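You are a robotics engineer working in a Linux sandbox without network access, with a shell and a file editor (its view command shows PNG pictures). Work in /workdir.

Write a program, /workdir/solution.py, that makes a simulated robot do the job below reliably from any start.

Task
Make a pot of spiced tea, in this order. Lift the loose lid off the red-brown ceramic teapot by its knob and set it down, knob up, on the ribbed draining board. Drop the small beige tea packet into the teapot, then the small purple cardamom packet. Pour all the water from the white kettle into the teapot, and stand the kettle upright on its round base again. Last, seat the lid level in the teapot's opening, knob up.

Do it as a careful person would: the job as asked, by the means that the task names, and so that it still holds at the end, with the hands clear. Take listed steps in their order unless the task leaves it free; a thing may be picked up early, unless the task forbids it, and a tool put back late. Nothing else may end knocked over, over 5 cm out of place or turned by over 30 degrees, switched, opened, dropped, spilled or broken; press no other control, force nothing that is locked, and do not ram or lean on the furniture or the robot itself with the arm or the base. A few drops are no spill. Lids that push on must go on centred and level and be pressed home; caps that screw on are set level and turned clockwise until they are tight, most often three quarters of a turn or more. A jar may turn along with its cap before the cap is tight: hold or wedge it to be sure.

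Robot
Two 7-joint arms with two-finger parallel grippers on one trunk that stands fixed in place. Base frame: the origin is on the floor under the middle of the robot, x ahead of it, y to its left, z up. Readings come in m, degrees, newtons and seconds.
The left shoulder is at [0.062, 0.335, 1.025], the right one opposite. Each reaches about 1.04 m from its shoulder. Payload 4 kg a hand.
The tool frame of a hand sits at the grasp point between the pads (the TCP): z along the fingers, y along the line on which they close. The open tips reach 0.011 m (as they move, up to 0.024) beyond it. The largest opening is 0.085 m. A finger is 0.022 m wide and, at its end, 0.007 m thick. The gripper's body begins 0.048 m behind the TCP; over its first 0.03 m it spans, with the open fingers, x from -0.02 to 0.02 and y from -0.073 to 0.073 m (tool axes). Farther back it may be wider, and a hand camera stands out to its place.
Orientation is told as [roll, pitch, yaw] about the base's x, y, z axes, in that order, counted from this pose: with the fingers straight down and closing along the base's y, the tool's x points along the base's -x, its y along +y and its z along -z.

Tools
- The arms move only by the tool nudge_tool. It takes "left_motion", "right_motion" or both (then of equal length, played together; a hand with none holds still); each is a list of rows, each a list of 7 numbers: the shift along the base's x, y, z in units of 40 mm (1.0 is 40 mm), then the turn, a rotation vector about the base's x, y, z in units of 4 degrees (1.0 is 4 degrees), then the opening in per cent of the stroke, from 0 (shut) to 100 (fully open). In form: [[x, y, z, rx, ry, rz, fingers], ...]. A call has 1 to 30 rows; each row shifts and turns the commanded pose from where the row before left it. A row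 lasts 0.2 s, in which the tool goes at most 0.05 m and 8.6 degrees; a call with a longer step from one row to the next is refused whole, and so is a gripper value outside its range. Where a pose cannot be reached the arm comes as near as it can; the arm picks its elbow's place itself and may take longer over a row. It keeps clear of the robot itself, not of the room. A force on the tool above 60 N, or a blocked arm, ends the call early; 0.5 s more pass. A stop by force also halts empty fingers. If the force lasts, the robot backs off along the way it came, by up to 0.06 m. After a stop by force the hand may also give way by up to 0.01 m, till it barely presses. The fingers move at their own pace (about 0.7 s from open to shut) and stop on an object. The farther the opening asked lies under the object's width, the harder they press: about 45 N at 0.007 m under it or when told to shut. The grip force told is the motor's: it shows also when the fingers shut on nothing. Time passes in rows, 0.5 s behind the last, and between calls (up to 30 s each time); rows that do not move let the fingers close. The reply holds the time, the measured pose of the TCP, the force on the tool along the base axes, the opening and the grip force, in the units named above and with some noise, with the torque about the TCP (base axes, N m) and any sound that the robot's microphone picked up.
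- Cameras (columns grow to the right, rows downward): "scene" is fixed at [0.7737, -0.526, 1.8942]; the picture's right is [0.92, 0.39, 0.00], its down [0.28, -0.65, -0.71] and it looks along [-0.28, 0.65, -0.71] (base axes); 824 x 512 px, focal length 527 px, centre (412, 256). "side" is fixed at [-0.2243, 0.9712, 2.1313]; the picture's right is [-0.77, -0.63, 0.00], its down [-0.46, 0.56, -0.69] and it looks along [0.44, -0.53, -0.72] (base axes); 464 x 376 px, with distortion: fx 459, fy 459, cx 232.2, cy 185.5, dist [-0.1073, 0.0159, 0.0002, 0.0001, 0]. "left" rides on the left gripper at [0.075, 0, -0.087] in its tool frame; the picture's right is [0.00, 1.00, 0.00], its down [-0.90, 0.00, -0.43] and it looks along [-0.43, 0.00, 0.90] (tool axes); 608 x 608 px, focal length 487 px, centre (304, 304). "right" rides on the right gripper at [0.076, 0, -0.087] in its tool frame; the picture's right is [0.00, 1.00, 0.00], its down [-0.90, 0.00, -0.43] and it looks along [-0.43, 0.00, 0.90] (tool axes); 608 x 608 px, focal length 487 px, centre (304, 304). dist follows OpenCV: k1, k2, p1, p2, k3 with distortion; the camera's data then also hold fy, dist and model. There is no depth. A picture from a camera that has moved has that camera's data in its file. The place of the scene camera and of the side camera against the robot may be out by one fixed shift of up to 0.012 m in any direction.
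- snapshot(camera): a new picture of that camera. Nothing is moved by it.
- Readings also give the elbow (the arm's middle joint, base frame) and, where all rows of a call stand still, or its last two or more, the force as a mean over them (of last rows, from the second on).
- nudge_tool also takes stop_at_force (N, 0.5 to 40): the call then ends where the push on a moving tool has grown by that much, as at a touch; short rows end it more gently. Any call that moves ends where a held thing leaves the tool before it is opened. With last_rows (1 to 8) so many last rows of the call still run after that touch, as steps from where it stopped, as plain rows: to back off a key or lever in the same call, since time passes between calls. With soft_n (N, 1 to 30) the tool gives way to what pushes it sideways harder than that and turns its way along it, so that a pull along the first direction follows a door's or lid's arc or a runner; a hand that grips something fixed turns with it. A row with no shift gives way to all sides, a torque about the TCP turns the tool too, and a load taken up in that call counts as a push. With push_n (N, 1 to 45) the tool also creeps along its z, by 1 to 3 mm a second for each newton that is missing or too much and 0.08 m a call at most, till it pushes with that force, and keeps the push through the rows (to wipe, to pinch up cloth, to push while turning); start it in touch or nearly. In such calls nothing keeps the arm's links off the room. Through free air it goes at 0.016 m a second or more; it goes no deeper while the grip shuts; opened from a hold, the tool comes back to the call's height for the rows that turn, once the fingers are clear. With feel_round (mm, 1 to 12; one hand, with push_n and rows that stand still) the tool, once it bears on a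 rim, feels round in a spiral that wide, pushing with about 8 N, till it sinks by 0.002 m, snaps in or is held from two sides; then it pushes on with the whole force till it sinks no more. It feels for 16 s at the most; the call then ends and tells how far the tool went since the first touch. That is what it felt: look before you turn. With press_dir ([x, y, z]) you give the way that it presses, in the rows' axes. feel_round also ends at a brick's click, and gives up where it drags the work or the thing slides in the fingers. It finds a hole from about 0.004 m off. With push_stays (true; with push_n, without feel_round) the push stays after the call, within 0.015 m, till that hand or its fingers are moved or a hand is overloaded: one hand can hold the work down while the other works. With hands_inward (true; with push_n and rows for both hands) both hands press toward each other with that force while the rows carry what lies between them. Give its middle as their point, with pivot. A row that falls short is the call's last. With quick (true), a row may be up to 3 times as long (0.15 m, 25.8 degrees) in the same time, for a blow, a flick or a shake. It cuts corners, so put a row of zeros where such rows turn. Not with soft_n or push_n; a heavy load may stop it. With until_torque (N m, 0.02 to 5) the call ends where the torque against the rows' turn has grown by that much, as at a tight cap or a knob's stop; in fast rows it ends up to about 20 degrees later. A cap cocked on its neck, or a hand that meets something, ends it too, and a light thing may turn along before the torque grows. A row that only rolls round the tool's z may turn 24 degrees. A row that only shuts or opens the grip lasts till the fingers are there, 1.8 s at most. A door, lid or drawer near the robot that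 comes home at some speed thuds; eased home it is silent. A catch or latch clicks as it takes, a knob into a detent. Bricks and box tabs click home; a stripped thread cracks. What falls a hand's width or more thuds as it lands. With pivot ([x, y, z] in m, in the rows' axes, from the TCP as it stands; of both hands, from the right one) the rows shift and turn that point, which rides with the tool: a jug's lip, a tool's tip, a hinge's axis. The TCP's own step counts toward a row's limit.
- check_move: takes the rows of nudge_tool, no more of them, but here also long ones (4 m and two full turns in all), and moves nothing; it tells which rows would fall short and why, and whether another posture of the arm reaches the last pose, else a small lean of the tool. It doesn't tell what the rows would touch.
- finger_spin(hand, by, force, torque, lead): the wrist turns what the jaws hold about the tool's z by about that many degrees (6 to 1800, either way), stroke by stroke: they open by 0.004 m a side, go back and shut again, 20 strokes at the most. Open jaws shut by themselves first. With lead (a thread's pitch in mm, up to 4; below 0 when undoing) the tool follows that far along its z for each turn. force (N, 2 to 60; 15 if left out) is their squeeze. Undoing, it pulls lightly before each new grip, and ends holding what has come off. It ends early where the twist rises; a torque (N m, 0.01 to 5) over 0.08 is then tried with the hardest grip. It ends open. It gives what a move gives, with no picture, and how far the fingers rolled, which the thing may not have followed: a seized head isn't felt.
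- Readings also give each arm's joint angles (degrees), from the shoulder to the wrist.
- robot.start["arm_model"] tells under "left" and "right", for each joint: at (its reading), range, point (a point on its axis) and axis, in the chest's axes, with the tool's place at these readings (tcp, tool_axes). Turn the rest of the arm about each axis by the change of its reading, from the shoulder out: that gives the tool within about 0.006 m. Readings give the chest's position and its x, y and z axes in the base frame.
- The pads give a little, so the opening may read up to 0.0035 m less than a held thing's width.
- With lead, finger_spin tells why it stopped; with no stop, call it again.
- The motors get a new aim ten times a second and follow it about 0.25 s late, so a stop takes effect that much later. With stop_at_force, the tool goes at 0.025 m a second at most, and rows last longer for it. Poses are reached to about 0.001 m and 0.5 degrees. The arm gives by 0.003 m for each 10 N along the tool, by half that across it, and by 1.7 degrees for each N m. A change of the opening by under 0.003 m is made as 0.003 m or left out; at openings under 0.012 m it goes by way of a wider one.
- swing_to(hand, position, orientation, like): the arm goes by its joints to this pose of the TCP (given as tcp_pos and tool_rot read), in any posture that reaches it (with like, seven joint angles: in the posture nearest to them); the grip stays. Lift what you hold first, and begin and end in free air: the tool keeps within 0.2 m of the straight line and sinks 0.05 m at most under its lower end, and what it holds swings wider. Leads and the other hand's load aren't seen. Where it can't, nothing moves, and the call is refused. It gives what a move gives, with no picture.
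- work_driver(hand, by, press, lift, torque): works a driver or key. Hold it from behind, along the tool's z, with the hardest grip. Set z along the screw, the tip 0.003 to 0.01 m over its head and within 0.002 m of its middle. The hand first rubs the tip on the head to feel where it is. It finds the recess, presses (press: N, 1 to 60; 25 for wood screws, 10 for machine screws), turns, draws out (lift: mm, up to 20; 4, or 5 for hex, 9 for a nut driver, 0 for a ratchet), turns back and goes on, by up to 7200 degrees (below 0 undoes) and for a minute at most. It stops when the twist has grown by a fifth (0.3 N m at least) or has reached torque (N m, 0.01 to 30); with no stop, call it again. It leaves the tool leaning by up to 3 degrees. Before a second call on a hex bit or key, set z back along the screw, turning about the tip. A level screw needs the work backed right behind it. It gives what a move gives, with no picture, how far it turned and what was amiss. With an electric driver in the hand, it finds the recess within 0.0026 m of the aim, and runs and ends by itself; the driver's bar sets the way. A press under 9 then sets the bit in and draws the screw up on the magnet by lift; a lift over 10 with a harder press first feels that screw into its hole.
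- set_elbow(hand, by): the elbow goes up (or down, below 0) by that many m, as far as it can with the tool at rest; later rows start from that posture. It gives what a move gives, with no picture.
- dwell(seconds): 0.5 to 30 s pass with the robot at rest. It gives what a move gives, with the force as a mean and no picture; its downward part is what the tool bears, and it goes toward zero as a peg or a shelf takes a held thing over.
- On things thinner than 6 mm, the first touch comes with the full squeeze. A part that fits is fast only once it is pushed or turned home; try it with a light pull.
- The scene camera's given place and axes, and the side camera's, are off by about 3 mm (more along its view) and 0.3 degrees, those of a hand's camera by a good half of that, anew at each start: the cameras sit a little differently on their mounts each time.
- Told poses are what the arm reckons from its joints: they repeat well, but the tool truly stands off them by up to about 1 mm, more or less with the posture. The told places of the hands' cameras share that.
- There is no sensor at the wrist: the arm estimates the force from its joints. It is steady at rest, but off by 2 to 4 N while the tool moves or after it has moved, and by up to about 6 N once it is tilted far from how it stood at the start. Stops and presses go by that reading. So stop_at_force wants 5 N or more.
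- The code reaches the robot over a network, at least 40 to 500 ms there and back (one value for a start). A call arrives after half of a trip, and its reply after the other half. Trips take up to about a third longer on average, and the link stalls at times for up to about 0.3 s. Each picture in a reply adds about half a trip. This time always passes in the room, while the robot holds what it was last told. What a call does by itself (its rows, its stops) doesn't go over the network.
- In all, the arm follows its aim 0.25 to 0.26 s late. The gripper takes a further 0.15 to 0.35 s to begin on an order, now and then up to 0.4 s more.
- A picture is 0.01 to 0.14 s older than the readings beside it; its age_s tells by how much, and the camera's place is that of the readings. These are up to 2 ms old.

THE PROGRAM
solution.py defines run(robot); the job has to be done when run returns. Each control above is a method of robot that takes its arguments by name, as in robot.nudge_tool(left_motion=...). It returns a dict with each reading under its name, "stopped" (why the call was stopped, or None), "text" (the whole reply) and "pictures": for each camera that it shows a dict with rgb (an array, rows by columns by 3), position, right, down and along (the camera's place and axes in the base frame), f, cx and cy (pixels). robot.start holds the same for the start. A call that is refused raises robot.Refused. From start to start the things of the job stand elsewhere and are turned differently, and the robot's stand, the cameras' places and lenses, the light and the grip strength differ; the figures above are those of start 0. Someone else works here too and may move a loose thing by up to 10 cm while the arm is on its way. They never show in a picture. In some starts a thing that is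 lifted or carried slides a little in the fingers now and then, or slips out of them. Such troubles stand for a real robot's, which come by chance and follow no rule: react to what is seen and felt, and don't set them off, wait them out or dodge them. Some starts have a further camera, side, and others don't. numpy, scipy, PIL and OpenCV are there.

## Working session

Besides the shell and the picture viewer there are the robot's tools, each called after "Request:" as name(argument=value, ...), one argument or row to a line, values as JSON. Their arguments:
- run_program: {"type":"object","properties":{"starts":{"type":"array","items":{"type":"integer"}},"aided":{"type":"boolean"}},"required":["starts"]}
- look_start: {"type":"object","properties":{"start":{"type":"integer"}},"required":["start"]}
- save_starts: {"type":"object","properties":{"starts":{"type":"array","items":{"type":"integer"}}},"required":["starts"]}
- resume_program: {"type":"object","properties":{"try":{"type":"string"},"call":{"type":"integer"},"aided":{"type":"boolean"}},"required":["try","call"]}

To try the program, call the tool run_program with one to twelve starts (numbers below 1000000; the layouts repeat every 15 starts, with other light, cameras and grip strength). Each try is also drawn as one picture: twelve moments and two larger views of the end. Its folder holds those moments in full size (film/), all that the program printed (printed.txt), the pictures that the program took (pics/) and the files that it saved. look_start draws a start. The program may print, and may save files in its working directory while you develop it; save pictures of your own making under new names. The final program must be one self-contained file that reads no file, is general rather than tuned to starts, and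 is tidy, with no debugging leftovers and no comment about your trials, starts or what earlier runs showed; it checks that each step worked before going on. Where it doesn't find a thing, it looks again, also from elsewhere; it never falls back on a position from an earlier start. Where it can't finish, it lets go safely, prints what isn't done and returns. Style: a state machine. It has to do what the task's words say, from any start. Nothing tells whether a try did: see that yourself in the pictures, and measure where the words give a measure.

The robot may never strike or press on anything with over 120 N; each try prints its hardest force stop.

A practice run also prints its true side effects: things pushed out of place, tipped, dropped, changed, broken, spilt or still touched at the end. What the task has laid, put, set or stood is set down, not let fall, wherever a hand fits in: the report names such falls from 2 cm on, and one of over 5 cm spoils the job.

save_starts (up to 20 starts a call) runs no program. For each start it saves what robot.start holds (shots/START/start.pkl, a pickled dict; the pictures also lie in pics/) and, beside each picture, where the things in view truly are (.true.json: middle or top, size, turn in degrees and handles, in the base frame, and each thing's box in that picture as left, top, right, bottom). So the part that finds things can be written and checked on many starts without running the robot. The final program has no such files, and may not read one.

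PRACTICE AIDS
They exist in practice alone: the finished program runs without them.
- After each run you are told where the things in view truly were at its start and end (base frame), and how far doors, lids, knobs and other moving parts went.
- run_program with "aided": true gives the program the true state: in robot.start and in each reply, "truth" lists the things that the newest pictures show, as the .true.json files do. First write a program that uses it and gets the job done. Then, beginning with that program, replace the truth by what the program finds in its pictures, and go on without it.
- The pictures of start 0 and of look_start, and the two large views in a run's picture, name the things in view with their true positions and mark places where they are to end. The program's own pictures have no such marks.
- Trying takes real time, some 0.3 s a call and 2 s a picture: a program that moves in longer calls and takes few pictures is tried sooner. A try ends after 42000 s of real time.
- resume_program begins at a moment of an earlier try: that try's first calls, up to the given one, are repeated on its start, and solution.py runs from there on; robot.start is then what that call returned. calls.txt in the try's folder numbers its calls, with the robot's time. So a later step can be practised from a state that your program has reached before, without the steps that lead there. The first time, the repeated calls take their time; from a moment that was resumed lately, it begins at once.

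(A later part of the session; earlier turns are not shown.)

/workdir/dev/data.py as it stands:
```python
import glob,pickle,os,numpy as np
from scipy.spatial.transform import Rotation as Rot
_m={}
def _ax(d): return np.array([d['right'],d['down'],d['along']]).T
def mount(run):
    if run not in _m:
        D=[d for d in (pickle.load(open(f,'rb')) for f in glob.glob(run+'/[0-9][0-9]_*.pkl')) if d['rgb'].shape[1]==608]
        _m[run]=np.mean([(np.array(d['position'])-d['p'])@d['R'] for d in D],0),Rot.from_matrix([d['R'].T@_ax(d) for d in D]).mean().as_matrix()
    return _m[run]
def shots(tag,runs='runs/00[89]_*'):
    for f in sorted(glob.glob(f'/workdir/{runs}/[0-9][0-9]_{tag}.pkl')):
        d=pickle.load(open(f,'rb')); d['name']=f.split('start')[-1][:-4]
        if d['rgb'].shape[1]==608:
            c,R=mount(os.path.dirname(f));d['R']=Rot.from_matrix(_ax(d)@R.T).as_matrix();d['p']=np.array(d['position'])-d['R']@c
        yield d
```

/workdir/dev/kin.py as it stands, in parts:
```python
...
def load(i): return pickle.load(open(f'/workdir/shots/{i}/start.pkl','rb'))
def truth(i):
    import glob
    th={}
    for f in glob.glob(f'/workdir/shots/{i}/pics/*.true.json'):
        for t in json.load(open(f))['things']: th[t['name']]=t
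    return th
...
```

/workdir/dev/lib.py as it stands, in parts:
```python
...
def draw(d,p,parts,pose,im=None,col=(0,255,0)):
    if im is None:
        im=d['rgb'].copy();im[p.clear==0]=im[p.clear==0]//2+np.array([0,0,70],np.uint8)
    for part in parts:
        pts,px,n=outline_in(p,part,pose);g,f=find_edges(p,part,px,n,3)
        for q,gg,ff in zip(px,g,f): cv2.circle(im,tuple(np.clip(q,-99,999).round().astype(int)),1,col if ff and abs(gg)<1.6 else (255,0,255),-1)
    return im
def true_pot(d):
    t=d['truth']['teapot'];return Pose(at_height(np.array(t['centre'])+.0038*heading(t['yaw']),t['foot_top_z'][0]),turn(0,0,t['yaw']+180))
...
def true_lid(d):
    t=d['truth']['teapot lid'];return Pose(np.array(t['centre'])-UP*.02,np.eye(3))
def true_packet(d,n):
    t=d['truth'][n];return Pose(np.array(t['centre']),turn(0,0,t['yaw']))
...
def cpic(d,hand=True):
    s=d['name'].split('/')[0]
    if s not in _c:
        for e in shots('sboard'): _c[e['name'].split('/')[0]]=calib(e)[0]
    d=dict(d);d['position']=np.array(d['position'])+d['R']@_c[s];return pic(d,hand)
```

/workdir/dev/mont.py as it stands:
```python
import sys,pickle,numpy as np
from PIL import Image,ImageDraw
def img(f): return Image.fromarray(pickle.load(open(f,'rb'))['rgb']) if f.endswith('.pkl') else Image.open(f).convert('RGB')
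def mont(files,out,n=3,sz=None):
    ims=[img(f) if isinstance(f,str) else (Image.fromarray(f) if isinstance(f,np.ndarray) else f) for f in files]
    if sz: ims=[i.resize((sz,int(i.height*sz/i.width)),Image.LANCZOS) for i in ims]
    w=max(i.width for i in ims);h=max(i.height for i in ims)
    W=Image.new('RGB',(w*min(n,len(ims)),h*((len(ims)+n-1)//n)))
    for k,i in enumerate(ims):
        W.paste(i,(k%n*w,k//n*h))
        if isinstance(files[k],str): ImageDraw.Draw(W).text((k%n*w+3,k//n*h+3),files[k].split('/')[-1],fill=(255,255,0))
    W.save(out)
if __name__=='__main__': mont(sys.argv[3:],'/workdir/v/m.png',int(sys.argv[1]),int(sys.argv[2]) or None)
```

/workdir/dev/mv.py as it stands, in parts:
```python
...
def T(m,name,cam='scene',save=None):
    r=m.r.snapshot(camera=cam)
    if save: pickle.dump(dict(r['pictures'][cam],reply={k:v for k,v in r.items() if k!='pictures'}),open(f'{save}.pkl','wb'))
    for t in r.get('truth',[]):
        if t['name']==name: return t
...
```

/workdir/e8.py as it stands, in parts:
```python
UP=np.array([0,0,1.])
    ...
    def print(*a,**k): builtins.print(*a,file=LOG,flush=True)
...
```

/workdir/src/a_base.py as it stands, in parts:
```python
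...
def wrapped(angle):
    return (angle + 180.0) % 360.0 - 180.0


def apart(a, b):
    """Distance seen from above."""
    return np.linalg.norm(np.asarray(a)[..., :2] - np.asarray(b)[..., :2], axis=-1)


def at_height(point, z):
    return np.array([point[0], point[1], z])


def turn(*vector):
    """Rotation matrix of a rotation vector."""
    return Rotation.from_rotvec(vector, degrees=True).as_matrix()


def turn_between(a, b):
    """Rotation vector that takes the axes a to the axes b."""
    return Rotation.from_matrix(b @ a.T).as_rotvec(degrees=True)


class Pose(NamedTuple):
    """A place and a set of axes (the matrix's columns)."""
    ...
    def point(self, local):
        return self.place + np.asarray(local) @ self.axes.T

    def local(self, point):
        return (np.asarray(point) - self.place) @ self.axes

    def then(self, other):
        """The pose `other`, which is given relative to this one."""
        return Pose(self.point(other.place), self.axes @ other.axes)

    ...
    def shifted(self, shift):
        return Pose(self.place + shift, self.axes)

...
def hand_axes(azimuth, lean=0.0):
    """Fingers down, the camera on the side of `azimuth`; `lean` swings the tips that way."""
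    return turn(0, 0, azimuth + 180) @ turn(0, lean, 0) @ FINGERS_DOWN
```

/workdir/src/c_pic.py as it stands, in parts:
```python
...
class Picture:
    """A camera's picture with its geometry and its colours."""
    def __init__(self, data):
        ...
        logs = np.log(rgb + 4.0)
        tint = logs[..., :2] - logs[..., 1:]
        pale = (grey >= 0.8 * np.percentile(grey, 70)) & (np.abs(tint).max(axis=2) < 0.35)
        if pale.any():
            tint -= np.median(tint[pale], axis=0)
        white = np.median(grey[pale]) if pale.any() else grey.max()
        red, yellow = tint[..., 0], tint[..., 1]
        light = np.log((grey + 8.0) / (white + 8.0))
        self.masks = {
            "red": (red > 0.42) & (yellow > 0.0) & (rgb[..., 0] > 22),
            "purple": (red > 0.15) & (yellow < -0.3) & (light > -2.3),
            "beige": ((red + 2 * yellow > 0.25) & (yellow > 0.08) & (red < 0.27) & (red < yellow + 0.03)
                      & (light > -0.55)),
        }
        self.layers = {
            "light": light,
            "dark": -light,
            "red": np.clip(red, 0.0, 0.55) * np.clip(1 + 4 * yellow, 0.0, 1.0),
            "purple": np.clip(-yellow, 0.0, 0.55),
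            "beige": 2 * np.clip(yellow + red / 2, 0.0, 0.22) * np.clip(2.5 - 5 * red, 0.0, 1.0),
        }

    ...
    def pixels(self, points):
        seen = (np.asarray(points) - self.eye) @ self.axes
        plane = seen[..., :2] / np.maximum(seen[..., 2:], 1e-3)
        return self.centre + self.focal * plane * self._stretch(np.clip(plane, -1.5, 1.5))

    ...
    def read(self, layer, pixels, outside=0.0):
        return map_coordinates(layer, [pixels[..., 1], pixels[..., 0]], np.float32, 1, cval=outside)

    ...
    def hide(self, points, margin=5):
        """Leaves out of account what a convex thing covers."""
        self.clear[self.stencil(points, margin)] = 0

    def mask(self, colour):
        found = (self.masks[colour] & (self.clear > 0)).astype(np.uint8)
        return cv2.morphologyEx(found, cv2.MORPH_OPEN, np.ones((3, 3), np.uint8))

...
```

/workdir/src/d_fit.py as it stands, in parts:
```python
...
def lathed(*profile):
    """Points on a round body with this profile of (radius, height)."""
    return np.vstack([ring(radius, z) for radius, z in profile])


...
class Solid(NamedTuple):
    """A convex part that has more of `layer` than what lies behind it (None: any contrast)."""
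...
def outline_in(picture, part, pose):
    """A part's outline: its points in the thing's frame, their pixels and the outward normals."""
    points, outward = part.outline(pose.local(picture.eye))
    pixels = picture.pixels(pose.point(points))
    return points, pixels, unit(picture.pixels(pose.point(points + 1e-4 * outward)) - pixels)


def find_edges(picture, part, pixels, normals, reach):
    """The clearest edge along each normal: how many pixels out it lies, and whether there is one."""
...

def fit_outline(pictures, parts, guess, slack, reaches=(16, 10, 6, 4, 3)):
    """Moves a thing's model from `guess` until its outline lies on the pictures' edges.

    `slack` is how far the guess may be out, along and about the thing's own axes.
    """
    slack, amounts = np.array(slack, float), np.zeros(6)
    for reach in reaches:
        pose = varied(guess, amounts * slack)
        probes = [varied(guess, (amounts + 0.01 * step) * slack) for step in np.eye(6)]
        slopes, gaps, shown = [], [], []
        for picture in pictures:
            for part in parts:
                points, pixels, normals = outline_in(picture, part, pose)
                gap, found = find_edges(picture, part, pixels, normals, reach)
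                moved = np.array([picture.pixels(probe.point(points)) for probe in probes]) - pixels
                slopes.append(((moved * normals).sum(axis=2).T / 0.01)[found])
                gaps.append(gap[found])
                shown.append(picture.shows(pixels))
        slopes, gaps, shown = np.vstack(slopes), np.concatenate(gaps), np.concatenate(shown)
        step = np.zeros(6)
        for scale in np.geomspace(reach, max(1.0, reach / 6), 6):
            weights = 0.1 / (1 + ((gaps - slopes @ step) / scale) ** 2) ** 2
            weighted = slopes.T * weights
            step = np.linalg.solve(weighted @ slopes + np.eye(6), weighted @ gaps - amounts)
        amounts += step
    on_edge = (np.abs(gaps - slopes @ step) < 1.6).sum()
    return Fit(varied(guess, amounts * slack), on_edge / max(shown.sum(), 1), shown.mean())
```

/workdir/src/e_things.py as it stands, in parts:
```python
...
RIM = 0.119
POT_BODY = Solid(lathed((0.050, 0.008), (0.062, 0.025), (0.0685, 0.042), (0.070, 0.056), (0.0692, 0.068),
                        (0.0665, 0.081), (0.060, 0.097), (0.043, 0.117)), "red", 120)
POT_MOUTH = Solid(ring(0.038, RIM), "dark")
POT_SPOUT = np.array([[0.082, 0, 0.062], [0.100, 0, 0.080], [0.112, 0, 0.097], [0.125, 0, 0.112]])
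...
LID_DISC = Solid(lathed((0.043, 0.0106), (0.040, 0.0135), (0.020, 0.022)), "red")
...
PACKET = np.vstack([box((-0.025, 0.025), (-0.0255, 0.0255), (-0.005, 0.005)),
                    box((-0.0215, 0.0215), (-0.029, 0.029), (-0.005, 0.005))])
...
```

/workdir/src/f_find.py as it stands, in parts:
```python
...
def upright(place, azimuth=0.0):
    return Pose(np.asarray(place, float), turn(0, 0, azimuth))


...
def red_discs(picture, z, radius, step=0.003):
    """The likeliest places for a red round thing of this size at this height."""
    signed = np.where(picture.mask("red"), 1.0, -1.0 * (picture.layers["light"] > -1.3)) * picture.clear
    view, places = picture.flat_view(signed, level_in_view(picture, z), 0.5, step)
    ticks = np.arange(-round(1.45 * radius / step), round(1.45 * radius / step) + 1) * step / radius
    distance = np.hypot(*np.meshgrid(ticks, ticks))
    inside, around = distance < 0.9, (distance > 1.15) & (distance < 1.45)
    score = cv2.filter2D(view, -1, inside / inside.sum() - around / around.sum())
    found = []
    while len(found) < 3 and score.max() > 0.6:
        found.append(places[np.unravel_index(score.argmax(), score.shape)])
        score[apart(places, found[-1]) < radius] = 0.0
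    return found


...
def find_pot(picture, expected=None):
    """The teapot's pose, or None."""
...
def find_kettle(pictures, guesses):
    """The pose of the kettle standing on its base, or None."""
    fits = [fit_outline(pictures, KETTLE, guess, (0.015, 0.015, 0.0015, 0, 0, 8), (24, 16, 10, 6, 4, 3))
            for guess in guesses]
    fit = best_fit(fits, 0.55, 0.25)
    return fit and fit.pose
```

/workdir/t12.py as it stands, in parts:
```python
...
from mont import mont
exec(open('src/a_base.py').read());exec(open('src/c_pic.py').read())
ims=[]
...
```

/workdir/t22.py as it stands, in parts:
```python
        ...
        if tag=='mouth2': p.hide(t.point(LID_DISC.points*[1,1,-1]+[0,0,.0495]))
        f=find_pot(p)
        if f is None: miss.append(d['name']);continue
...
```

View /workdir/v/m.png

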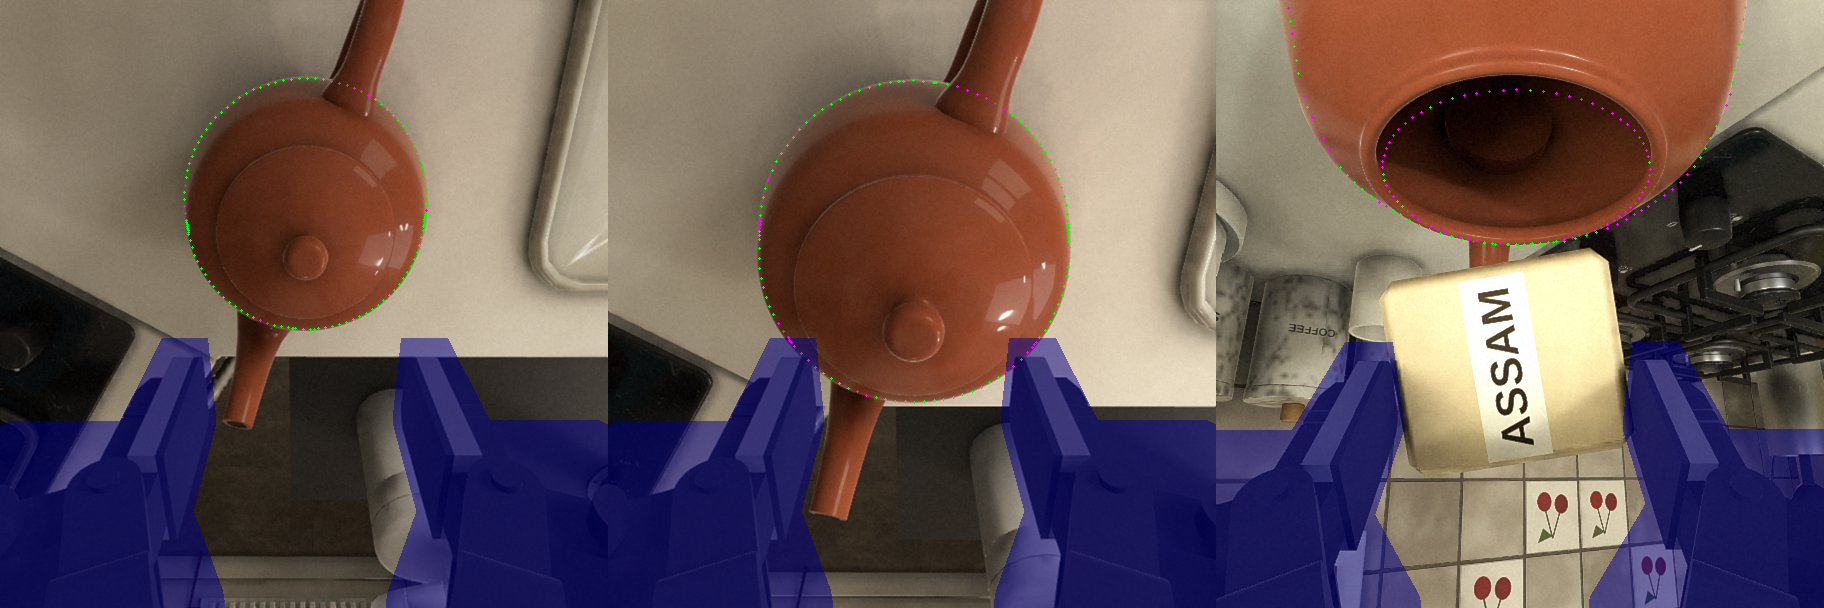

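```bash
cd /workdir; python3 - <<'E'
s=open('src/e_things.py').read()
a=s.index('POT_BODY =');b=s.index('POT_MOUTH')
s=s[:a]+'''POT_BODY = Solid(lathed((0.050, 0.008), (0.062, 0.025), (0.068, 0.042), (0.0698, 0.056), (0.0695, 0.068),
                        (0.0665, 0.081), (0.062, 0.096), (0.0555, 0.107), (0.045, 0.116)), "red", 120)
'''+s[b:]
open('src/e_things.py','w').write(s)
s=open('src/f_find.py').read()
s=s.replace("inside, around = distance < 0.9, (distance > 1.15) & (distance < 1.45)","inside, around = distance < 1.0, (distance > 1.0) & (distance < 1.45)")
open('src/f_find.py','w').write(s)
s=open('src/d_fit.py').read()
s=s.replace("reaches=(16, 10, 6, 4, 3)","reaches=(24, 16, 10, 6, 4, 3)")
open('src/d_fit.py','w').write(s)
s=open('t22.py').read()
open('t22a.py','w').write(s[:s.index('ims=[]')].replace("        f=find_pot(p)","        if tag=='mouth': p.hide(t.point(PACKET@turn(0,-65,0).T*1.15+[.006,0,.022]));p.hide(t.point(PACKET@(turn(0,-65,0)@turn(0,0,90)).T*1.15+[.006,0,.022]))\n        f=find_pot(p)"))
E
sed -i 's/, (24, 16, 10, 6, 4, 3))$/)/' src/f_find.py; python3 t22a.py
cat > t24.py <<'E'
exec(open('dev/lib.py').read())
import kin
ims=[]
for i in range(20):
    s=kin.load(i);d={'truth':kin.truth(i)};T=true_pot(d);o=[]
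    for cam in('scene','side'):
        if cam in s['pictures']:
            p=Picture(s['pictures'][cam]);f=find_pot(p)
            g=fit_outline([p],[POT_BODY],T,(.02,.02,.001,0,0,0))
            o.append(f'{cam} '+('MISS' if f is None else f'{(f.place-T.place)[:2]*1000} {wrapped(2*turn_between(T.axes,f.axes)[2])/2:.0f}')+f' sup {g.support:.2f}')
            if i<6 and cam=='scene':
                c=p.pixels(T.place+[0,0,.06]).astype(int);ims.append(cv2.resize(draw(s['pictures'][cam],p,[POT_BODY._replace(count=30)],g.pose)[c[1]-50:c[1]+50,c[0]-50:c[0]+50],(270,270)))
    print(i,*o,'L',s['left_tcp_pos'],'R',s['right_tcp_pos'])
mont(ims,'v/m.png',6)
print(s['arm_model']['left']['range'])
E
python3 t24.py
```

```text
spot           10 miss [] mean [-0.3 -0.1  0.8] sd [1.  1.1 0.6] max [1.7 1.9 1. ]
   open 0
lidhi          9 miss ['1/03_lidhi'] mean [-0.2 -0.2  0.1] sd [0.6 0.8 1.3] max [1.3 1.4 2. ]
   open 0
mouth          14 miss [] mean [  0.3   3.5 -22.9] sd [ 1.   2.5 56. ] max [ 1.6  5.7 86. ]
   open 14
inpot          14 miss [] mean [ 0.3  0.6 -0.1] sd [0.9 0.6 1.5] max [1.5 1.5 2. ]
   open 14
mouth2         2 miss ['23/35_mouth2', '27/35_mouth2'] mean [-0.4  0.2 13.5] sd [0.4 0.4 5.5] max [ 0.8  0.6 19. ]
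   open 2
end            4 miss [] mean [-0.3  0.6 -0.3] sd [0.5 0.6 1.3] max [0.9 1.3 2. ]
   open 0
lidset         10 miss [] mean [-0.9 -0.1 -0.3] sd [0.4 0.6 0.5] max [1.6 1.1 0.9]
lidhi          4 miss [] mean [-0.7  0.3  0.2] sd [0.1 0.8 0.5] max [0.8 1.5 0.8]
sboardbeige    10 miss [] mean [-0.9  0.  -0.  -0.1] sd [1.1 1.7 0.2 1.1] max [2.5 3.2 0.5 1.8]
sboardpurple   10 miss [] mean [ 0.  -0.3 -0.3  1. ] sd [1.4 1.4 0.1 1.5] max [2.7 2.9 0.5 4.6]
pkhibeige      7 miss [] mean [-0.5 -0.3  0.5 -0.4] sd [0.2 0.7 0.2 0.4] max [0.7 1.6 0.7 0.8]
pkhipurple     7 miss [] mean [ 0.7 -0.  -0.9 -0.5] sd [0.8 0.7 0.3 0.9] max [2.1 1.5 1.2 2.5]
pklobeige      7 miss [] mean [-0.7 -0.3  0.3  0.1] sd [0.4 0.7 0.7 1. ] max [1.4 1.6 1.3 2.3]
pklopurple     7 miss [] mean [ 0.4 -0.2 -3.7 -0.3] sd [0.8 0.6 0.7 0.2] max [1.4 1.1 4.5 0.6]
0 scene [ 0.6 -6.4] -90 sup 0.72 side [10.8 -8.1] -90 sup 0.53 L [0.2603, 0.2707, 1.2762] R [0.3734, -0.3355, 1.1296]
1 scene [ -5.6 -11. ] 1 sup 0.78 side [-5.3  7.3] 37 sup 0.68 L [0.3003, 0.3482, 1.2769] R [0.3736, -0.3353, 1.1294]
2 scene [-6.3 14.9] 0 sup 0.65 side [-11.2  -2.8] 3 sup 0.78 L [0.3661, 0.4013, 1.277] R [0.3732, -0.336, 1.1289]
3 scene [-2.6 -7. ] 0 sup 0.72 side [0.4 1.1] 39 sup 0.50 L [0.2785, 0.3661, 1.2766] R [0.3734, -0.3356, 1.1295]
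4 scene [-3.  11.8] -2 sup 0.61 side [-0.6  3.9] -14 sup 0.43 L [0.2933, 0.3533, 1.2763] R [0.3737, -0.3352, 1.1292]
5 scene [-5. -5.] 1 sup 0.61 side [-2.1 -1.7] 19 sup 0.57 L [0.2782, 0.3663, 1.277] R [0.3736, -0.3353, 1.1293]
6 scene [-11.2  -6.3] -2 sup 0.72 side [ 1.6 -8. ] -83 sup 0.55 L [0.2885, 0.3583, 1.2767] R [0.3736, -0.3352, 1.1294]
7 scene [7.8 8.6] 1 sup 0.73 side [3.4 6.3] -86 sup 0.57 L [0.3129, 0.4452, 1.277] R [0.3739, -0.3357, 1.1292]
8 scene [-1.1 10.1] -2 sup 0.74 side [7.2 1.6] 79 sup 0.51 L [0.3228, 0.4374, 1.2767] R [0.374, -0.3355, 1.1294]
9 scene [-10.9  10.2] 2 sup 0.72 side [-4.6  1.7] 8 sup 0.80 L [0.2926, 0.3556, 1.2766] R [0.3737, -0.3353, 1.1293]
10 scene [-6.4 12. ] 1 sup 0.75 side [11.5 -3.6] -74 sup 0.66 L [0.302, 0.3468, 1.2768] R [0.3743, -0.3359, 1.1289]
11 scene [-3.6  7.2] 1 sup 0.72 side MISS sup 0.62 L [0.2951, 0.3519, 1.2772] R [0.3737, -0.3355, 1.1294]
12 scene [-6.6 -0.5] -71 sup 0.80 side [  6.9 -17.9] -71 sup 0.59 L [0.2777, 0.3662, 1.2767] R [0.373, -0.3354, 1.1291]
13 scene [-0.6  1.1] 0 sup 0.70 side [  0.1 -16.9] -84 sup 0.72 L [0.2946, 0.353, 1.2766] R [0.3735, -0.3352, 1.1293]
14 scene [-9.  -0.3] 0 sup 0.69 side [-2.4 -6.1] -69 sup 0.62 L [0.2598, 0.2726, 1.2757] R [0.3735, -0.3362, 1.1289]
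15 scene [7.  6.7] -90 sup 0.68 side [13.8  1.3] -90 sup 0.49 L [0.2933, 0.3541, 1.2768] R [0.3733, -0.3352, 1.1291]
16 scene [-8.9 15.8] 1 sup 0.71 side [1.1 3.9] 1 sup 0.62 L [0.2782, 0.3663, 1.2766] R [0.3736, -0.3357, 1.1293]
17 scene [ 8.3 -9.4] 0 sup 0.72 side [ 4.3 14.2] 3 sup 0.75 L [0.3046, 0.4491, 1.2771] R [0.3734, -0.3353, 1.1293]
18 scene [ 0.6 -8.2] 0 sup 0.54 side [-0.2 -1.4] 39 sup 0.71 L [0.3011, 0.453, 1.2771] R [0.3729, -0.3356, 1.1289]
19 scene [-3.1 -4. ] -2 sup 0.54 side [-1.1  8.2] -14 sup 0.93 L [0.3229, 0.4374, 1.2773] R [0.3739, -0.3358, 1.1296]
[[-175.0, 175.0], [-126.0, 126.0], [-175.0, 175.0], [2.0, 145.0], [-175.0, 175.0], [-117.0, 117.0], [-175.0, 175.0]]
```

```bash
cd /workdir; cat > t25.py <<'E'
exec(open('dev/lib.py').read())
ims=[]
for tag,names in(('lidhi',['1/03_lidhi']),('mouth2',['23/35_mouth2']),('mouth',['20/10_mouth','24/16_mouth'])):
    for d in shots(tag):
        if d['name'] not in names: continue
        p=cpic(d);T=true_pot(d);t=Pose(d['p'],d['R'])
        if tag=='mouth2': p.hide(t.point(LID_DISC.points*[1,1,-1]+[0,0,.0495]))
        if tag=='mouth': p.hide(t.point(PACKET@turn(0,-65,0).T*1.15+[.006,0,.022]));p.hide(t.point(PACKET@(turn(0,-65,0)@turn(0,0,90)).T*1.15+[.006,0,.022]))
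        g=red_discs(p,COUNTER+.06,.07);print(d['name'],[(x-T.place)[:2]*1000 for x in g])
        f=fit_outline([p],[POT_BODY],upright(at_height(g[0],COUNTER)),(.02,.02,.001,0,0,0));print((f.pose.place-T.place)*1000,f.support,f.seen)
        ims.append(draw(d,p,[POT_BODY],f.pose));ims.append(np.dstack([(p.layers['red']/.55*255).astype(np.uint8)]*2+[p.mask('red')*255]))
mont(ims,'v/m.png',4,400)
E
python3 t25.py
```

```text
1/03_lidhi [array([-12.2,   0.3])]
[-11.1   1.   -0.1] 0.4166666666666667 1.0
23/35_mouth2 []Traceback (most recent call last):
  File "/workdir/t25.py", line 10, in <module>
    f=fit_outline([p],[POT_BODY],upright(at_height(g[0],COUNTER)),(.02,.02,.001,0,0,0));print((f.pose.place-T.place)*1000,f.support,f.seen)
                                                   ~^^^
IndexError: list index out of range
```

View /workdir/v/m.png

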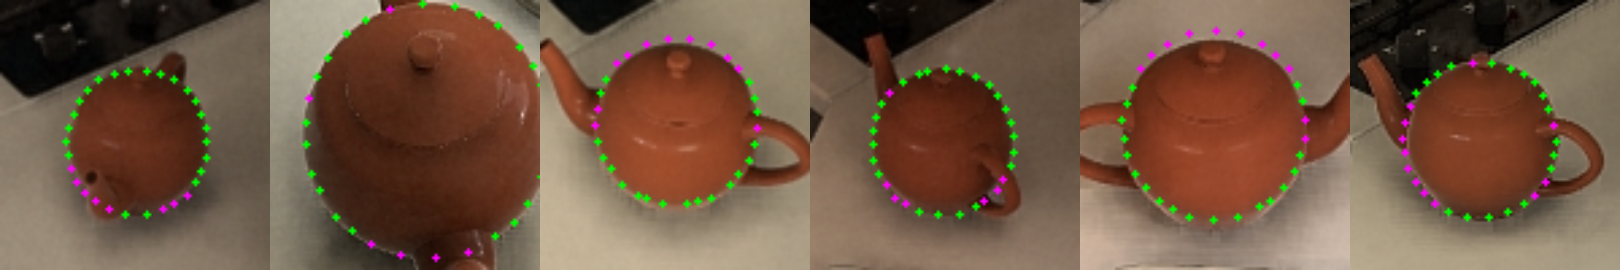

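```bash
cd /workdir; sed -i 's/g=red_discs(p,COUNTER+.06,.07);/g=red_discs(p,COUNTER+.06,.07) or [T.place];/' t25.py; python3 t25.py
```

```text
1/03_lidhi [array([-12.2,   0.3])]
[-11.1   1.   -0.1] 0.4166666666666667 1.0
23/35_mouth2 [array([0., 0.])]
[-0.4  0.3 -0. ] 0.8 0.5
20/10_mouth [array([-1. ,  5.4])]
[-0.4  4.7 -0.1] 0.5714285714285714 0.7583333333333333
24/16_mouth [array([2.4, 6.3])]
[ 1.4  5.3 -0.2] 0.5684210526315789 0.7916666666666666
```

View /workdir/v/m.png

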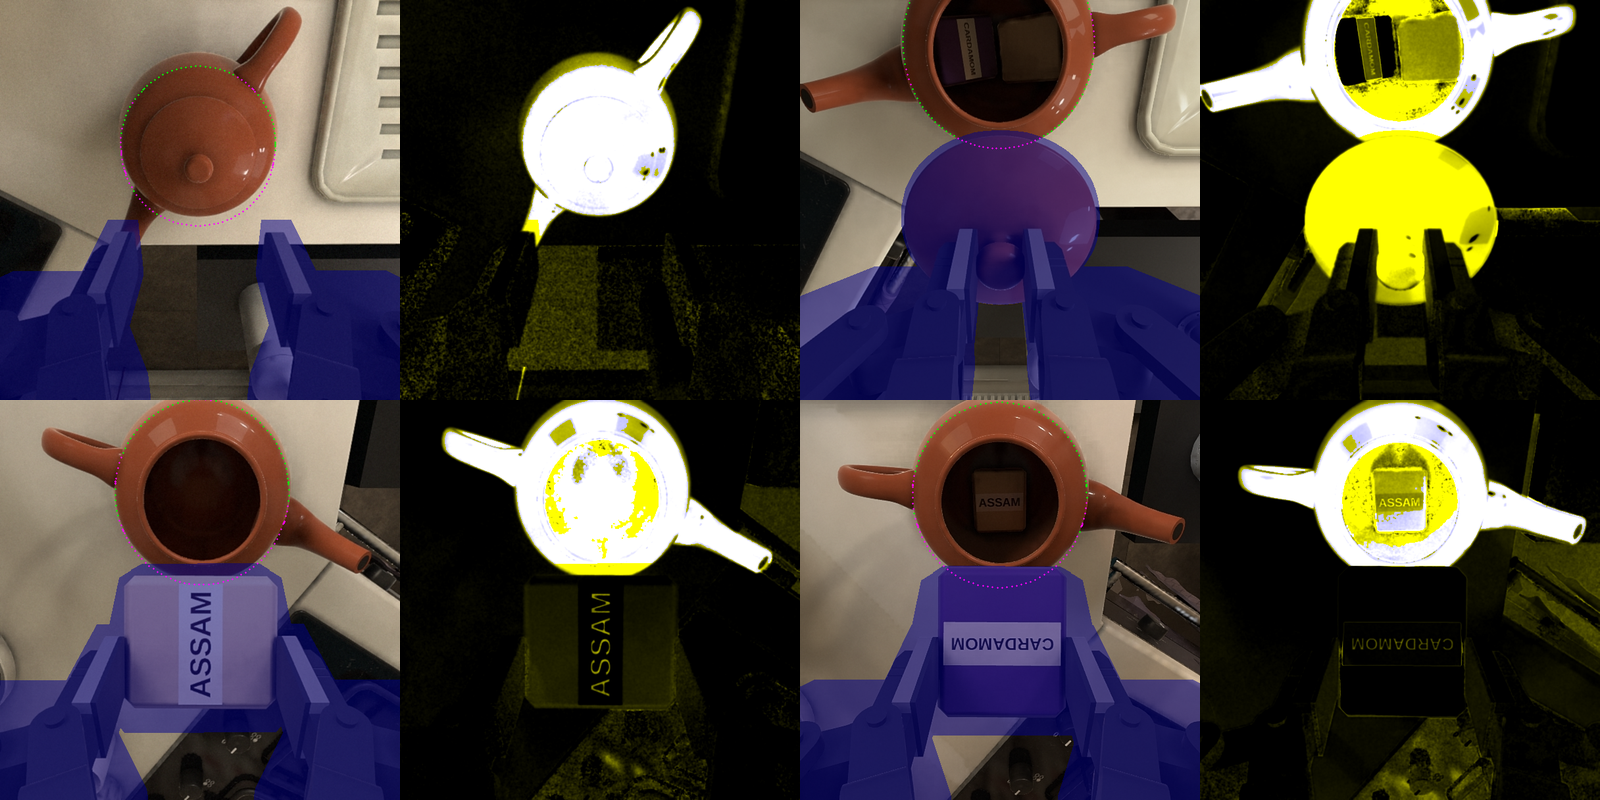

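```bash
cd /workdir; python3 - <<'E'
s=open('src/c_pic.py').read()
s=s.replace('(rgb[..., 0] > 22)','(rgb[..., 0] > 12)').replace('self.masks = {','self.tint = tint\n        self.masks = {')
open('src/c_pic.py','w').write(s)
E
cat > t26.py <<'E'
exec(open('dev/lib.py').read())
D=[]
for tag in('spot','lidhi','lidlo','mouth','inpot','mouth2','lidset'):
    for d in shots(tag):
        if tag in('lidhi','lidlo') and int(d['name'].split('/')[1][:2])>10: continue
        p=cpic(d);t=Pose(d['p'],d['R'])
        if tag=='mouth2': p.hide(t.point(LID_DISC.points*[1,1,-1]+[0,0,.0495]))
        if tag=='mouth': p.hide(t.point(PACKET@turn(0,-65,0).T*1.1+[.006,0,.022]))
        D.append([p,true_pot(d) if tag!='lidset' else true_lid(d),d,tag])
for lo,hi in((0,.55),(0,.35),(.03,.3),(.03,.22),(.05,.18),(0,.15)):
    R={}
    for p,T,d,tag in D:
        red,yellow=p.tint[...,0],p.tint[...,1]
        p.layers['red']=(np.clip(red,lo,hi)-lo)/(hi-lo)*.5*np.clip(1+4*yellow,0,1)
        for s in((.008,0),(-.008,0),(0,.008),(0,-.008)):
            f=fit_outline([p],[POT_BODY if tag!='lidset' else LID_DISC],T.shifted([*s,0]),(.02,.02,.001,0,0,0))
            R.setdefault(tag,[]).append([apart(f.pose.place,T.place)*1000,f.support*100])
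    print(lo,hi,' | '.join(f'{k} {np.mean(v,0)[0]:.1f} {np.max(v,0)[0]:.1f} s{np.mean(v,0)[1]:.0f}/{np.min(v,0)[1]:.0f}' for k,v in R.items()))
E
python3 t26.py
```

```text
0 0.55 spot 1.4 2.3 s75/59 | lidhi 0.9 1.9 s77/65 | lidlo 0.8 1.4 s73/64 | mouth 3.9 5.8 s68/52 | inpot 1.5 2.1 s88/78 | mouth2 0.7 1.2 s89/79 | lidset 1.1 1.7 s99/98
0 0.35 spot 1.3 2.1 s79/70 | lidhi 1.0 1.9 s74/60 | lidlo 0.8 1.3 s70/57 | mouth 1.1 4.3 s78/53 | inpot 1.4 1.8 s86/80 | mouth2 0.8 1.4 s89/77 | lidset 0.8 1.3 s98/95
0.03 0.3 spot 1.3 2.2 s79/69 | lidhi 1.0 1.9 s73/57 | lidlo 0.8 1.3 s69/49 | mouth 1.0 1.7 s81/59 | inpot 1.3 1.7 s87/80 | mouth2 0.9 1.4 s88/75 | lidset 0.8 1.2 s97/89
0.03 0.22 spot 1.3 2.5 s77/64 | lidhi 1.0 1.8 s67/42 | lidlo 0.8 1.3 s66/47 | mouth 1.0 1.7 s76/58 | inpot 1.3 1.8 s85/78 | mouth2 1.0 1.4 s83/62 | lidset 0.7 1.1 s91/76
0.05 0.18 spot 1.4 3.1 s74/57 | lidhi 1.0 1.8 s65/43 | lidlo 0.9 1.4 s65/45 | mouth 1.0 1.8 s73/54 | inpot 1.3 1.9 s83/68 | mouth2 1.1 1.5 s79/55 | lidset 0.7 1.0 s87/62
0 0.15 spot 1.7 3.6 s59/43 | lidhi 1.1 1.8 s53/41 | lidlo 0.9 1.4 s59/42 | mouth 1.2 2.0 s57/39 | inpot 1.2 2.1 s74/49 | mouth2 1.5 1.9 s65/48 | lidset 0.7 1.1 s70/44
```

```bash
cd /workdir; python3 - <<'E'
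s=open('src/c_pic.py').read()
s=s.replace('"red": np.clip(red, 0.0, 0.55)','"red": 1.7 * np.clip(red - 0.03, 0.0, 0.29)')
open('src/c_pic.py','w').write(s)
s=open('src/d_fit.py').read()
s=s.replace('< 1.6).sum()','< 2.0).sum()')
open('src/d_fit.py','w').write(s)
E
cat > t27.py <<'E'
exec(open('dev/lib.py').read())
import kin
D=[]
for i in range(20):
    s=kin.load(i);d={'truth':kin.truth(i)};T=true_pot(d);D.append([Picture(s['pictures']['scene']),T])
Z=[.002,.010,.025,.042,.056,.068,.081,.096,.107,.116];V=[.035,.048,.060,.068,.0698,.0695,.0665,.062,.0555,.045]
body=lambda:Solid(lathed(*zip(V,Z)),'red',120)
def sc():
    t=0
    for p,T in D:
        f=fit_outline([p],[body()],T,(.02,.02,.001,0,0,0),(5,3,3));pts,px,n=outline_in(p,body(),f.pose);g,ff=find_edges(p,body(),px,n,3);t+=(ff/(1+(g/.6)**2)).sum()
    return t
for e in D: e[1]=fit_outline([e[0]],[body()],e[1],(.02,.02,.001,0,0,0)).pose
best=sc();print(best)
for st in(.003,.0015,.0007):
    for i in(0,1,2,3,7,8):
        for sg in(1,-1):
            for _ in range(4):
                V[i]+=sg*st;x=sc()
                if x>best+2: best=x
                else: V[i]-=sg*st;break
    print(best,np.array(V)*1000)
E
python3 t27.py; python3 t22a.py | head -12
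```

```text
1563.3455230815691
1594.4530816834276 [35.  51.  60.  68.  69.8 69.5 66.5 62.  52.5 45. ]
1630.1736689353615 [35.  51.  61.5 69.5 69.8 69.5 66.5 62.  52.5 45. ]
1644.477647329226 [35.  51.7 60.8 69.5 69.8 69.5 66.5 62.  52.5 45. ]
spot           10 miss [] mean [-0.1 -0.3  0.8] sd [0.9 1.  1. ] max [1.5 1.6 2. ]
   open 0
lidhi          10 miss [] mean [-0.4 -0.  -0.1] sd [0.6 0.8 1.4] max [1.4 1.3 2. ]
   open 0
mouth          14 miss [] mean [  0.3  -0.1 -22.4] sd [ 0.8  0.5 56.1] max [ 1.4  1.3 86. ]
   open 14
inpot          14 miss [] mean [ 0.3  0.6 -0.1] sd [0.9 0.6 1.4] max [1.6 1.5 2. ]
   open 14
mouth2         3 miss ['23/35_mouth2'] mean [-0.3  0.2  9.3] sd [0.4 0.4 7.4] max [ 0.8  0.5 19. ]
   open 3
end            4 miss [] mean [-0.4  0.6 -0.3] sd [0.5 0.6 1.3] max [1.  1.2 2. ]
   open 0
```

```bash
cd /workdir; python3 - <<'E'
s=open('src/e_things.py').read()
a=s.index('POT_BODY =');b=s.index('POT_MOUTH')
s=s[:a]+'''POT_BODY = Solid(lathed((0.051, 0.010), (0.061, 0.025), (0.069, 0.042), (0.070, 0.056), (0.0695, 0.068),
                        (0.0665, 0.081), (0.062, 0.096), (0.053, 0.107), (0.045, 0.116)), "red", 120)
'''+s[b:]
open('src/e_things.py','w').write(s)
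s=open('src/f_find.py').read()
s=s.replace("score.max() > 0.6","score.max() > 0.45")
open('src/f_find.py','w').write(s)
E
cat > t28.py <<'E'
exec(open('dev/lib.py').read())
ims=[]
for tag in('lidheld','lidheld2','mouth2'):
    for d in shots(tag):
        p=cpic(d);t=Pose(d['p'],d['R']);g=upright(t.place-UP*.0495)
        f=fit_outline([p],[LID_DISC],g,(.003,.002,.005,2,2,0),(32,20,12,6,4,3))
        print(d['name'].ljust(14),'fit-nom',(f.pose.place-g.place)*1000,turn_between(g.axes,f.pose.axes)[:2],'err',(f.pose.place-true_lid(d).place)*1000,'%.2f %.2f'%(f.support,f.seen))
for tag in('pkheld','predrop'):
    for d in shots(tag):
        p=cpic(d);t=Pose(d['p'],d['R']);b=int(d['name'].split('/')[1][:2])<13;n='assam packet' if b else 'cardamom packet'
        q=0 if d['w']>.054 else 90
        g=t.then(Pose(np.array([.006,0,.022]),hand_axes(0,25).T@turn(0,0,q)));part=Solid(PACKET,'beige' if b else 'purple')
        f=fit_outline([p],[part],g,(.005,.005,.004,6,6,6),(40,28,18,10,6,4,3))
        print(d['name'].ljust(14),d['w'],'fit',t.local(f.pose.place)*1000,turn_between(g.axes,f.pose.axes)@t.axes,'err',(f.pose.place-true_packet(d,n).place)@t.axes*1000,'%.2f %.2f'%(f.support,f.seen))
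        if d['name'][:2] in('22','23'): ims.append(draw(d,p,[part],f.pose))
mont(ims,'v/m.png',4,400)
E
python3 t28.py
```

```text
1/05_lidheld   fit-nom [-0.9 -0.3 -0.2] [-0.   0.2] err [-0.4  0.1  0.4] 1.00 0.72
6/05_lidheld   fit-nom [-0.2 -0.1 -0. ] [0.  0.1] err [-0.4 -0.3 -0.1] 1.00 0.75
20/05_lidheld  fit-nom [ 0.2 -0.2 -0.5] [0. 0.] err [-0.1 -0.5 -0.3] 1.00 0.75
21/05_lidheld  fit-nom [-0.5  0.2 -0.8] [0.3 0.1] err [-0.1 -0.5 -0.1] 1.00 0.76
22/05_lidheld  fit-nom [-0.4 -0.3  0.6] [-0.2  0.1] err [-1.4 -0.7 -0.1] 1.00 0.72
23/05_lidheld  fit-nom [-0.4  0.1 -0.6] [0.1 0.2] err [-0.5  0.4  1.1] 1.00 0.75
24/05_lidheld  fit-nom [ 0.3  0.1 -2.3] [-0.  -0.2] err [0.1 0.5 0.7] 1.00 0.78
25/05_lidheld  fit-nom [-0.3  0.2  0.3] [0.  0.4] err [-0.4  0.5  0.5] 1.00 0.72
26/05_lidheld  fit-nom [ 0.5 -0.2 -1.1] [-0.2 -0.2] err [ 0.1  0.4 -0.8] 1.00 0.75
27/05_lidheld  fit-nom [ 0.3 -0.1  0.6] [-0.   0.6] err [-0.1 -0.9  0.3] 1.00 0.72
20/34_lidheld2 fit-nom [-1.1 -0.1 -0.5] [0.1 0.3] err [ 0.1 -0.6 -0.1] 1.00 0.75
23/34_lidheld2 fit-nom [-0.4  0.   1.6] [-0.   0.2] err [-0.2  0.3  1.8] 1.00 0.72
24/34_lidheld2 fit-nom [-1.   0.2  0.4] [0.1 0.2] err [-0.5  0.2  0.5] 1.00 0.75
27/34_lidheld2 fit-nom [-0.9  0.   0.9] [0.1 0.6] err [ 0.1 -0.5  0.6] 1.00 0.70
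20/35_mouth2   fit-nom [-1.2 -0.4  0.4] [-0.6  0.6] err [-0.8 -0.5  0.6] 0.78 0.72
23/35_mouth2   fit-nom [-0.7 -0.1  2. ] [-0.5  0.9] err [-1.3  0.3  1. ] 0.83 0.72
24/35_mouth2   fit-nom [ 0.9 -0.  -1.5] [-0.1 -0.3] err [ 0.  -0.7  1.6] 0.85 0.78
27/35_mouth2   fit-nom [-1.1 -0.1  1.3] [-0.4  0.9] err [-0.4 -0.2  1.2] 0.84 0.70
1/09_pkheld    0.0573 fit [ 5.   0.4 22.5] [ 0.1 -2.2 -0.1] err [-0.8  0.2  0.7] 0.93 0.72
1/15_pkheld    0.0495 fit [ 2.7  0.4 26.8] [ 0.6 -2.3  0.6] err [-2.3  0.2  3.6] 1.00 0.69
6/09_pkheld    0.0611 fit [ 4.6 -1.5 23.4] [ 2.2 -1.4 -9.4] err [-2.4 -0.   1.9] 0.89 0.81
6/15_pkheld    0.0495 fit [ 2.9 -0.6 26.9] [-0.3 -1.7  0.1] err [-2.2 -1.2  4.4] 0.98 0.70
20/09_pkheld   0.0576 fit [ 5.5  0.2 20.7] [-0.3 -1.8  0.2] err [-0.5  0.3 -0.1] 0.91 0.71
20/15_pkheld   0.0497 fit [ 3.2 -0.3 26.6] [-0.5 -2.  -0.2] err [-2.9 -0.8  3.9] 0.98 0.70
22/09_pkheld   0.0491 fit [ 4.3  0.  23.3] [ 0.  -0.2  0.3] err [-1.2  0.1  0. ] 0.98 0.66
22/15_pkheld   0.0572 fit [ 2.1  0.5 25.3] [-0.3 -0.4  0.5] err [-3.3  0.1  2.7] 0.95 0.70
23/09_pkheld   0.0496 fit [ 5.2  0.2 23.3] [ 0.1  1.1 -0.9] err [-0.5 -0.1 -0.5] 0.89 0.69
23/15_pkheld   0.0496 fit [ 4.1  0.3 25.7] [ 0.8 -2.2  1.1] err [-1.8  0.1  2.7] 1.00 0.69
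24/09_pkheld   0.0493 fit [ 4.9 -0.  24.7] [ 0.3 -1.7  0.1] err [-1.1  0.1  1.2] 0.93 0.68
24/15_pkheld   0.0495 fit [ 3.3 -0.6 26.6] [-0.8 -1.5  0.2] err [-2.1 -1.4  3.4] 0.95 0.69
27/09_pkheld   0.0492 fit [ 5.9  0.4 22.5] [-0.2 -1.9 -0.5] err [-1.3  0.6  0.5] 0.94 0.68
27/15_pkheld   0.0573 fit [ 3.7 -0.2 25.9] [-1.  -0.7  0. ] err [-2.  -0.3  3.4] 0.90 0.72
1/11_predrop   0.0573 fit [ 5.5  0.7 21.9] [-0.8  2.2 -1.3] err [-1.3 -0.2  0.2] 0.96 0.71
1/17_predrop   0.0495 fit [ 3.4  0.3 25.3] [-0.   3.5  0.4] err [-2.8  0.1  2.2] 0.98 0.68
6/11_predrop   0.0611 fit [ 5.3 -1.  22.8] [ 1.7  1.4 -9.8] err [-1.5 -0.7  1.1] 0.95 0.80
6/17_predrop   0.0495 fit [ 3.6  0.3 24.9] [0.9 1.6 0.6] err [-2.2 -0.8  1.3] 0.93 0.69
20/11_predrop  0.0576 fit [ 5.8  0.6 20.2] [-2.   1.4 -1.6] err [-1.  -0.1 -0.6] 0.98 0.70
20/17_predrop  0.0497 fit [ 3.5  0.2 26.1] [-0.2  3.1 -0.1] err [-2.6 -0.3  1.3] 0.91 0.69
22/11_predrop  0.0491 fit [ 4.9  0.9 22.6] [-2.2  0.1 -1.8] err [-0.7  1.   0.1] 0.96 0.66
22/17_predrop  0.0572 fit [ 1.   0.9 27.9] [ 1.1 -1.1  0.6] err [-3.6  1.3  3.1] 0.93 0.75
23/11_predrop  0.0492 fit [ 2.4  0.1 26.8] [-5.3 -1.6 -2.3] err [-2.4  0.8 -1.7] 0.72 0.68
23/17_predrop  0.0496 fit [ 4.3  0.3 25.8] [ 0.8  0.1 -0.1] err [-4.4  1.3  1.9] 1.00 0.68
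24/11_predrop  0.0493 fit [ 5.   0.7 24.7] [ 0.5 -1.3 -0.1] err [-1.9  0.6  0.7] 0.89 0.68
24/17_predrop  0.0493 fit [ 4.4  0.3 24.1] [-0.8  1.2 -0.8] err [-2.7 -0.5  0.5] 0.93 0.69
27/11_predrop  0.0492 fit [ 6.   0.4 22.1] [-0.4  2.  -0.3] err [-2.   0.2 -0.5] 0.89 0.69
27/17_predrop  0.0573 fit [ 4.5  0.6 24.1] [1.4 2.1 0.6] err [-2.6  0.7  1.3] 0.95 0.71
```

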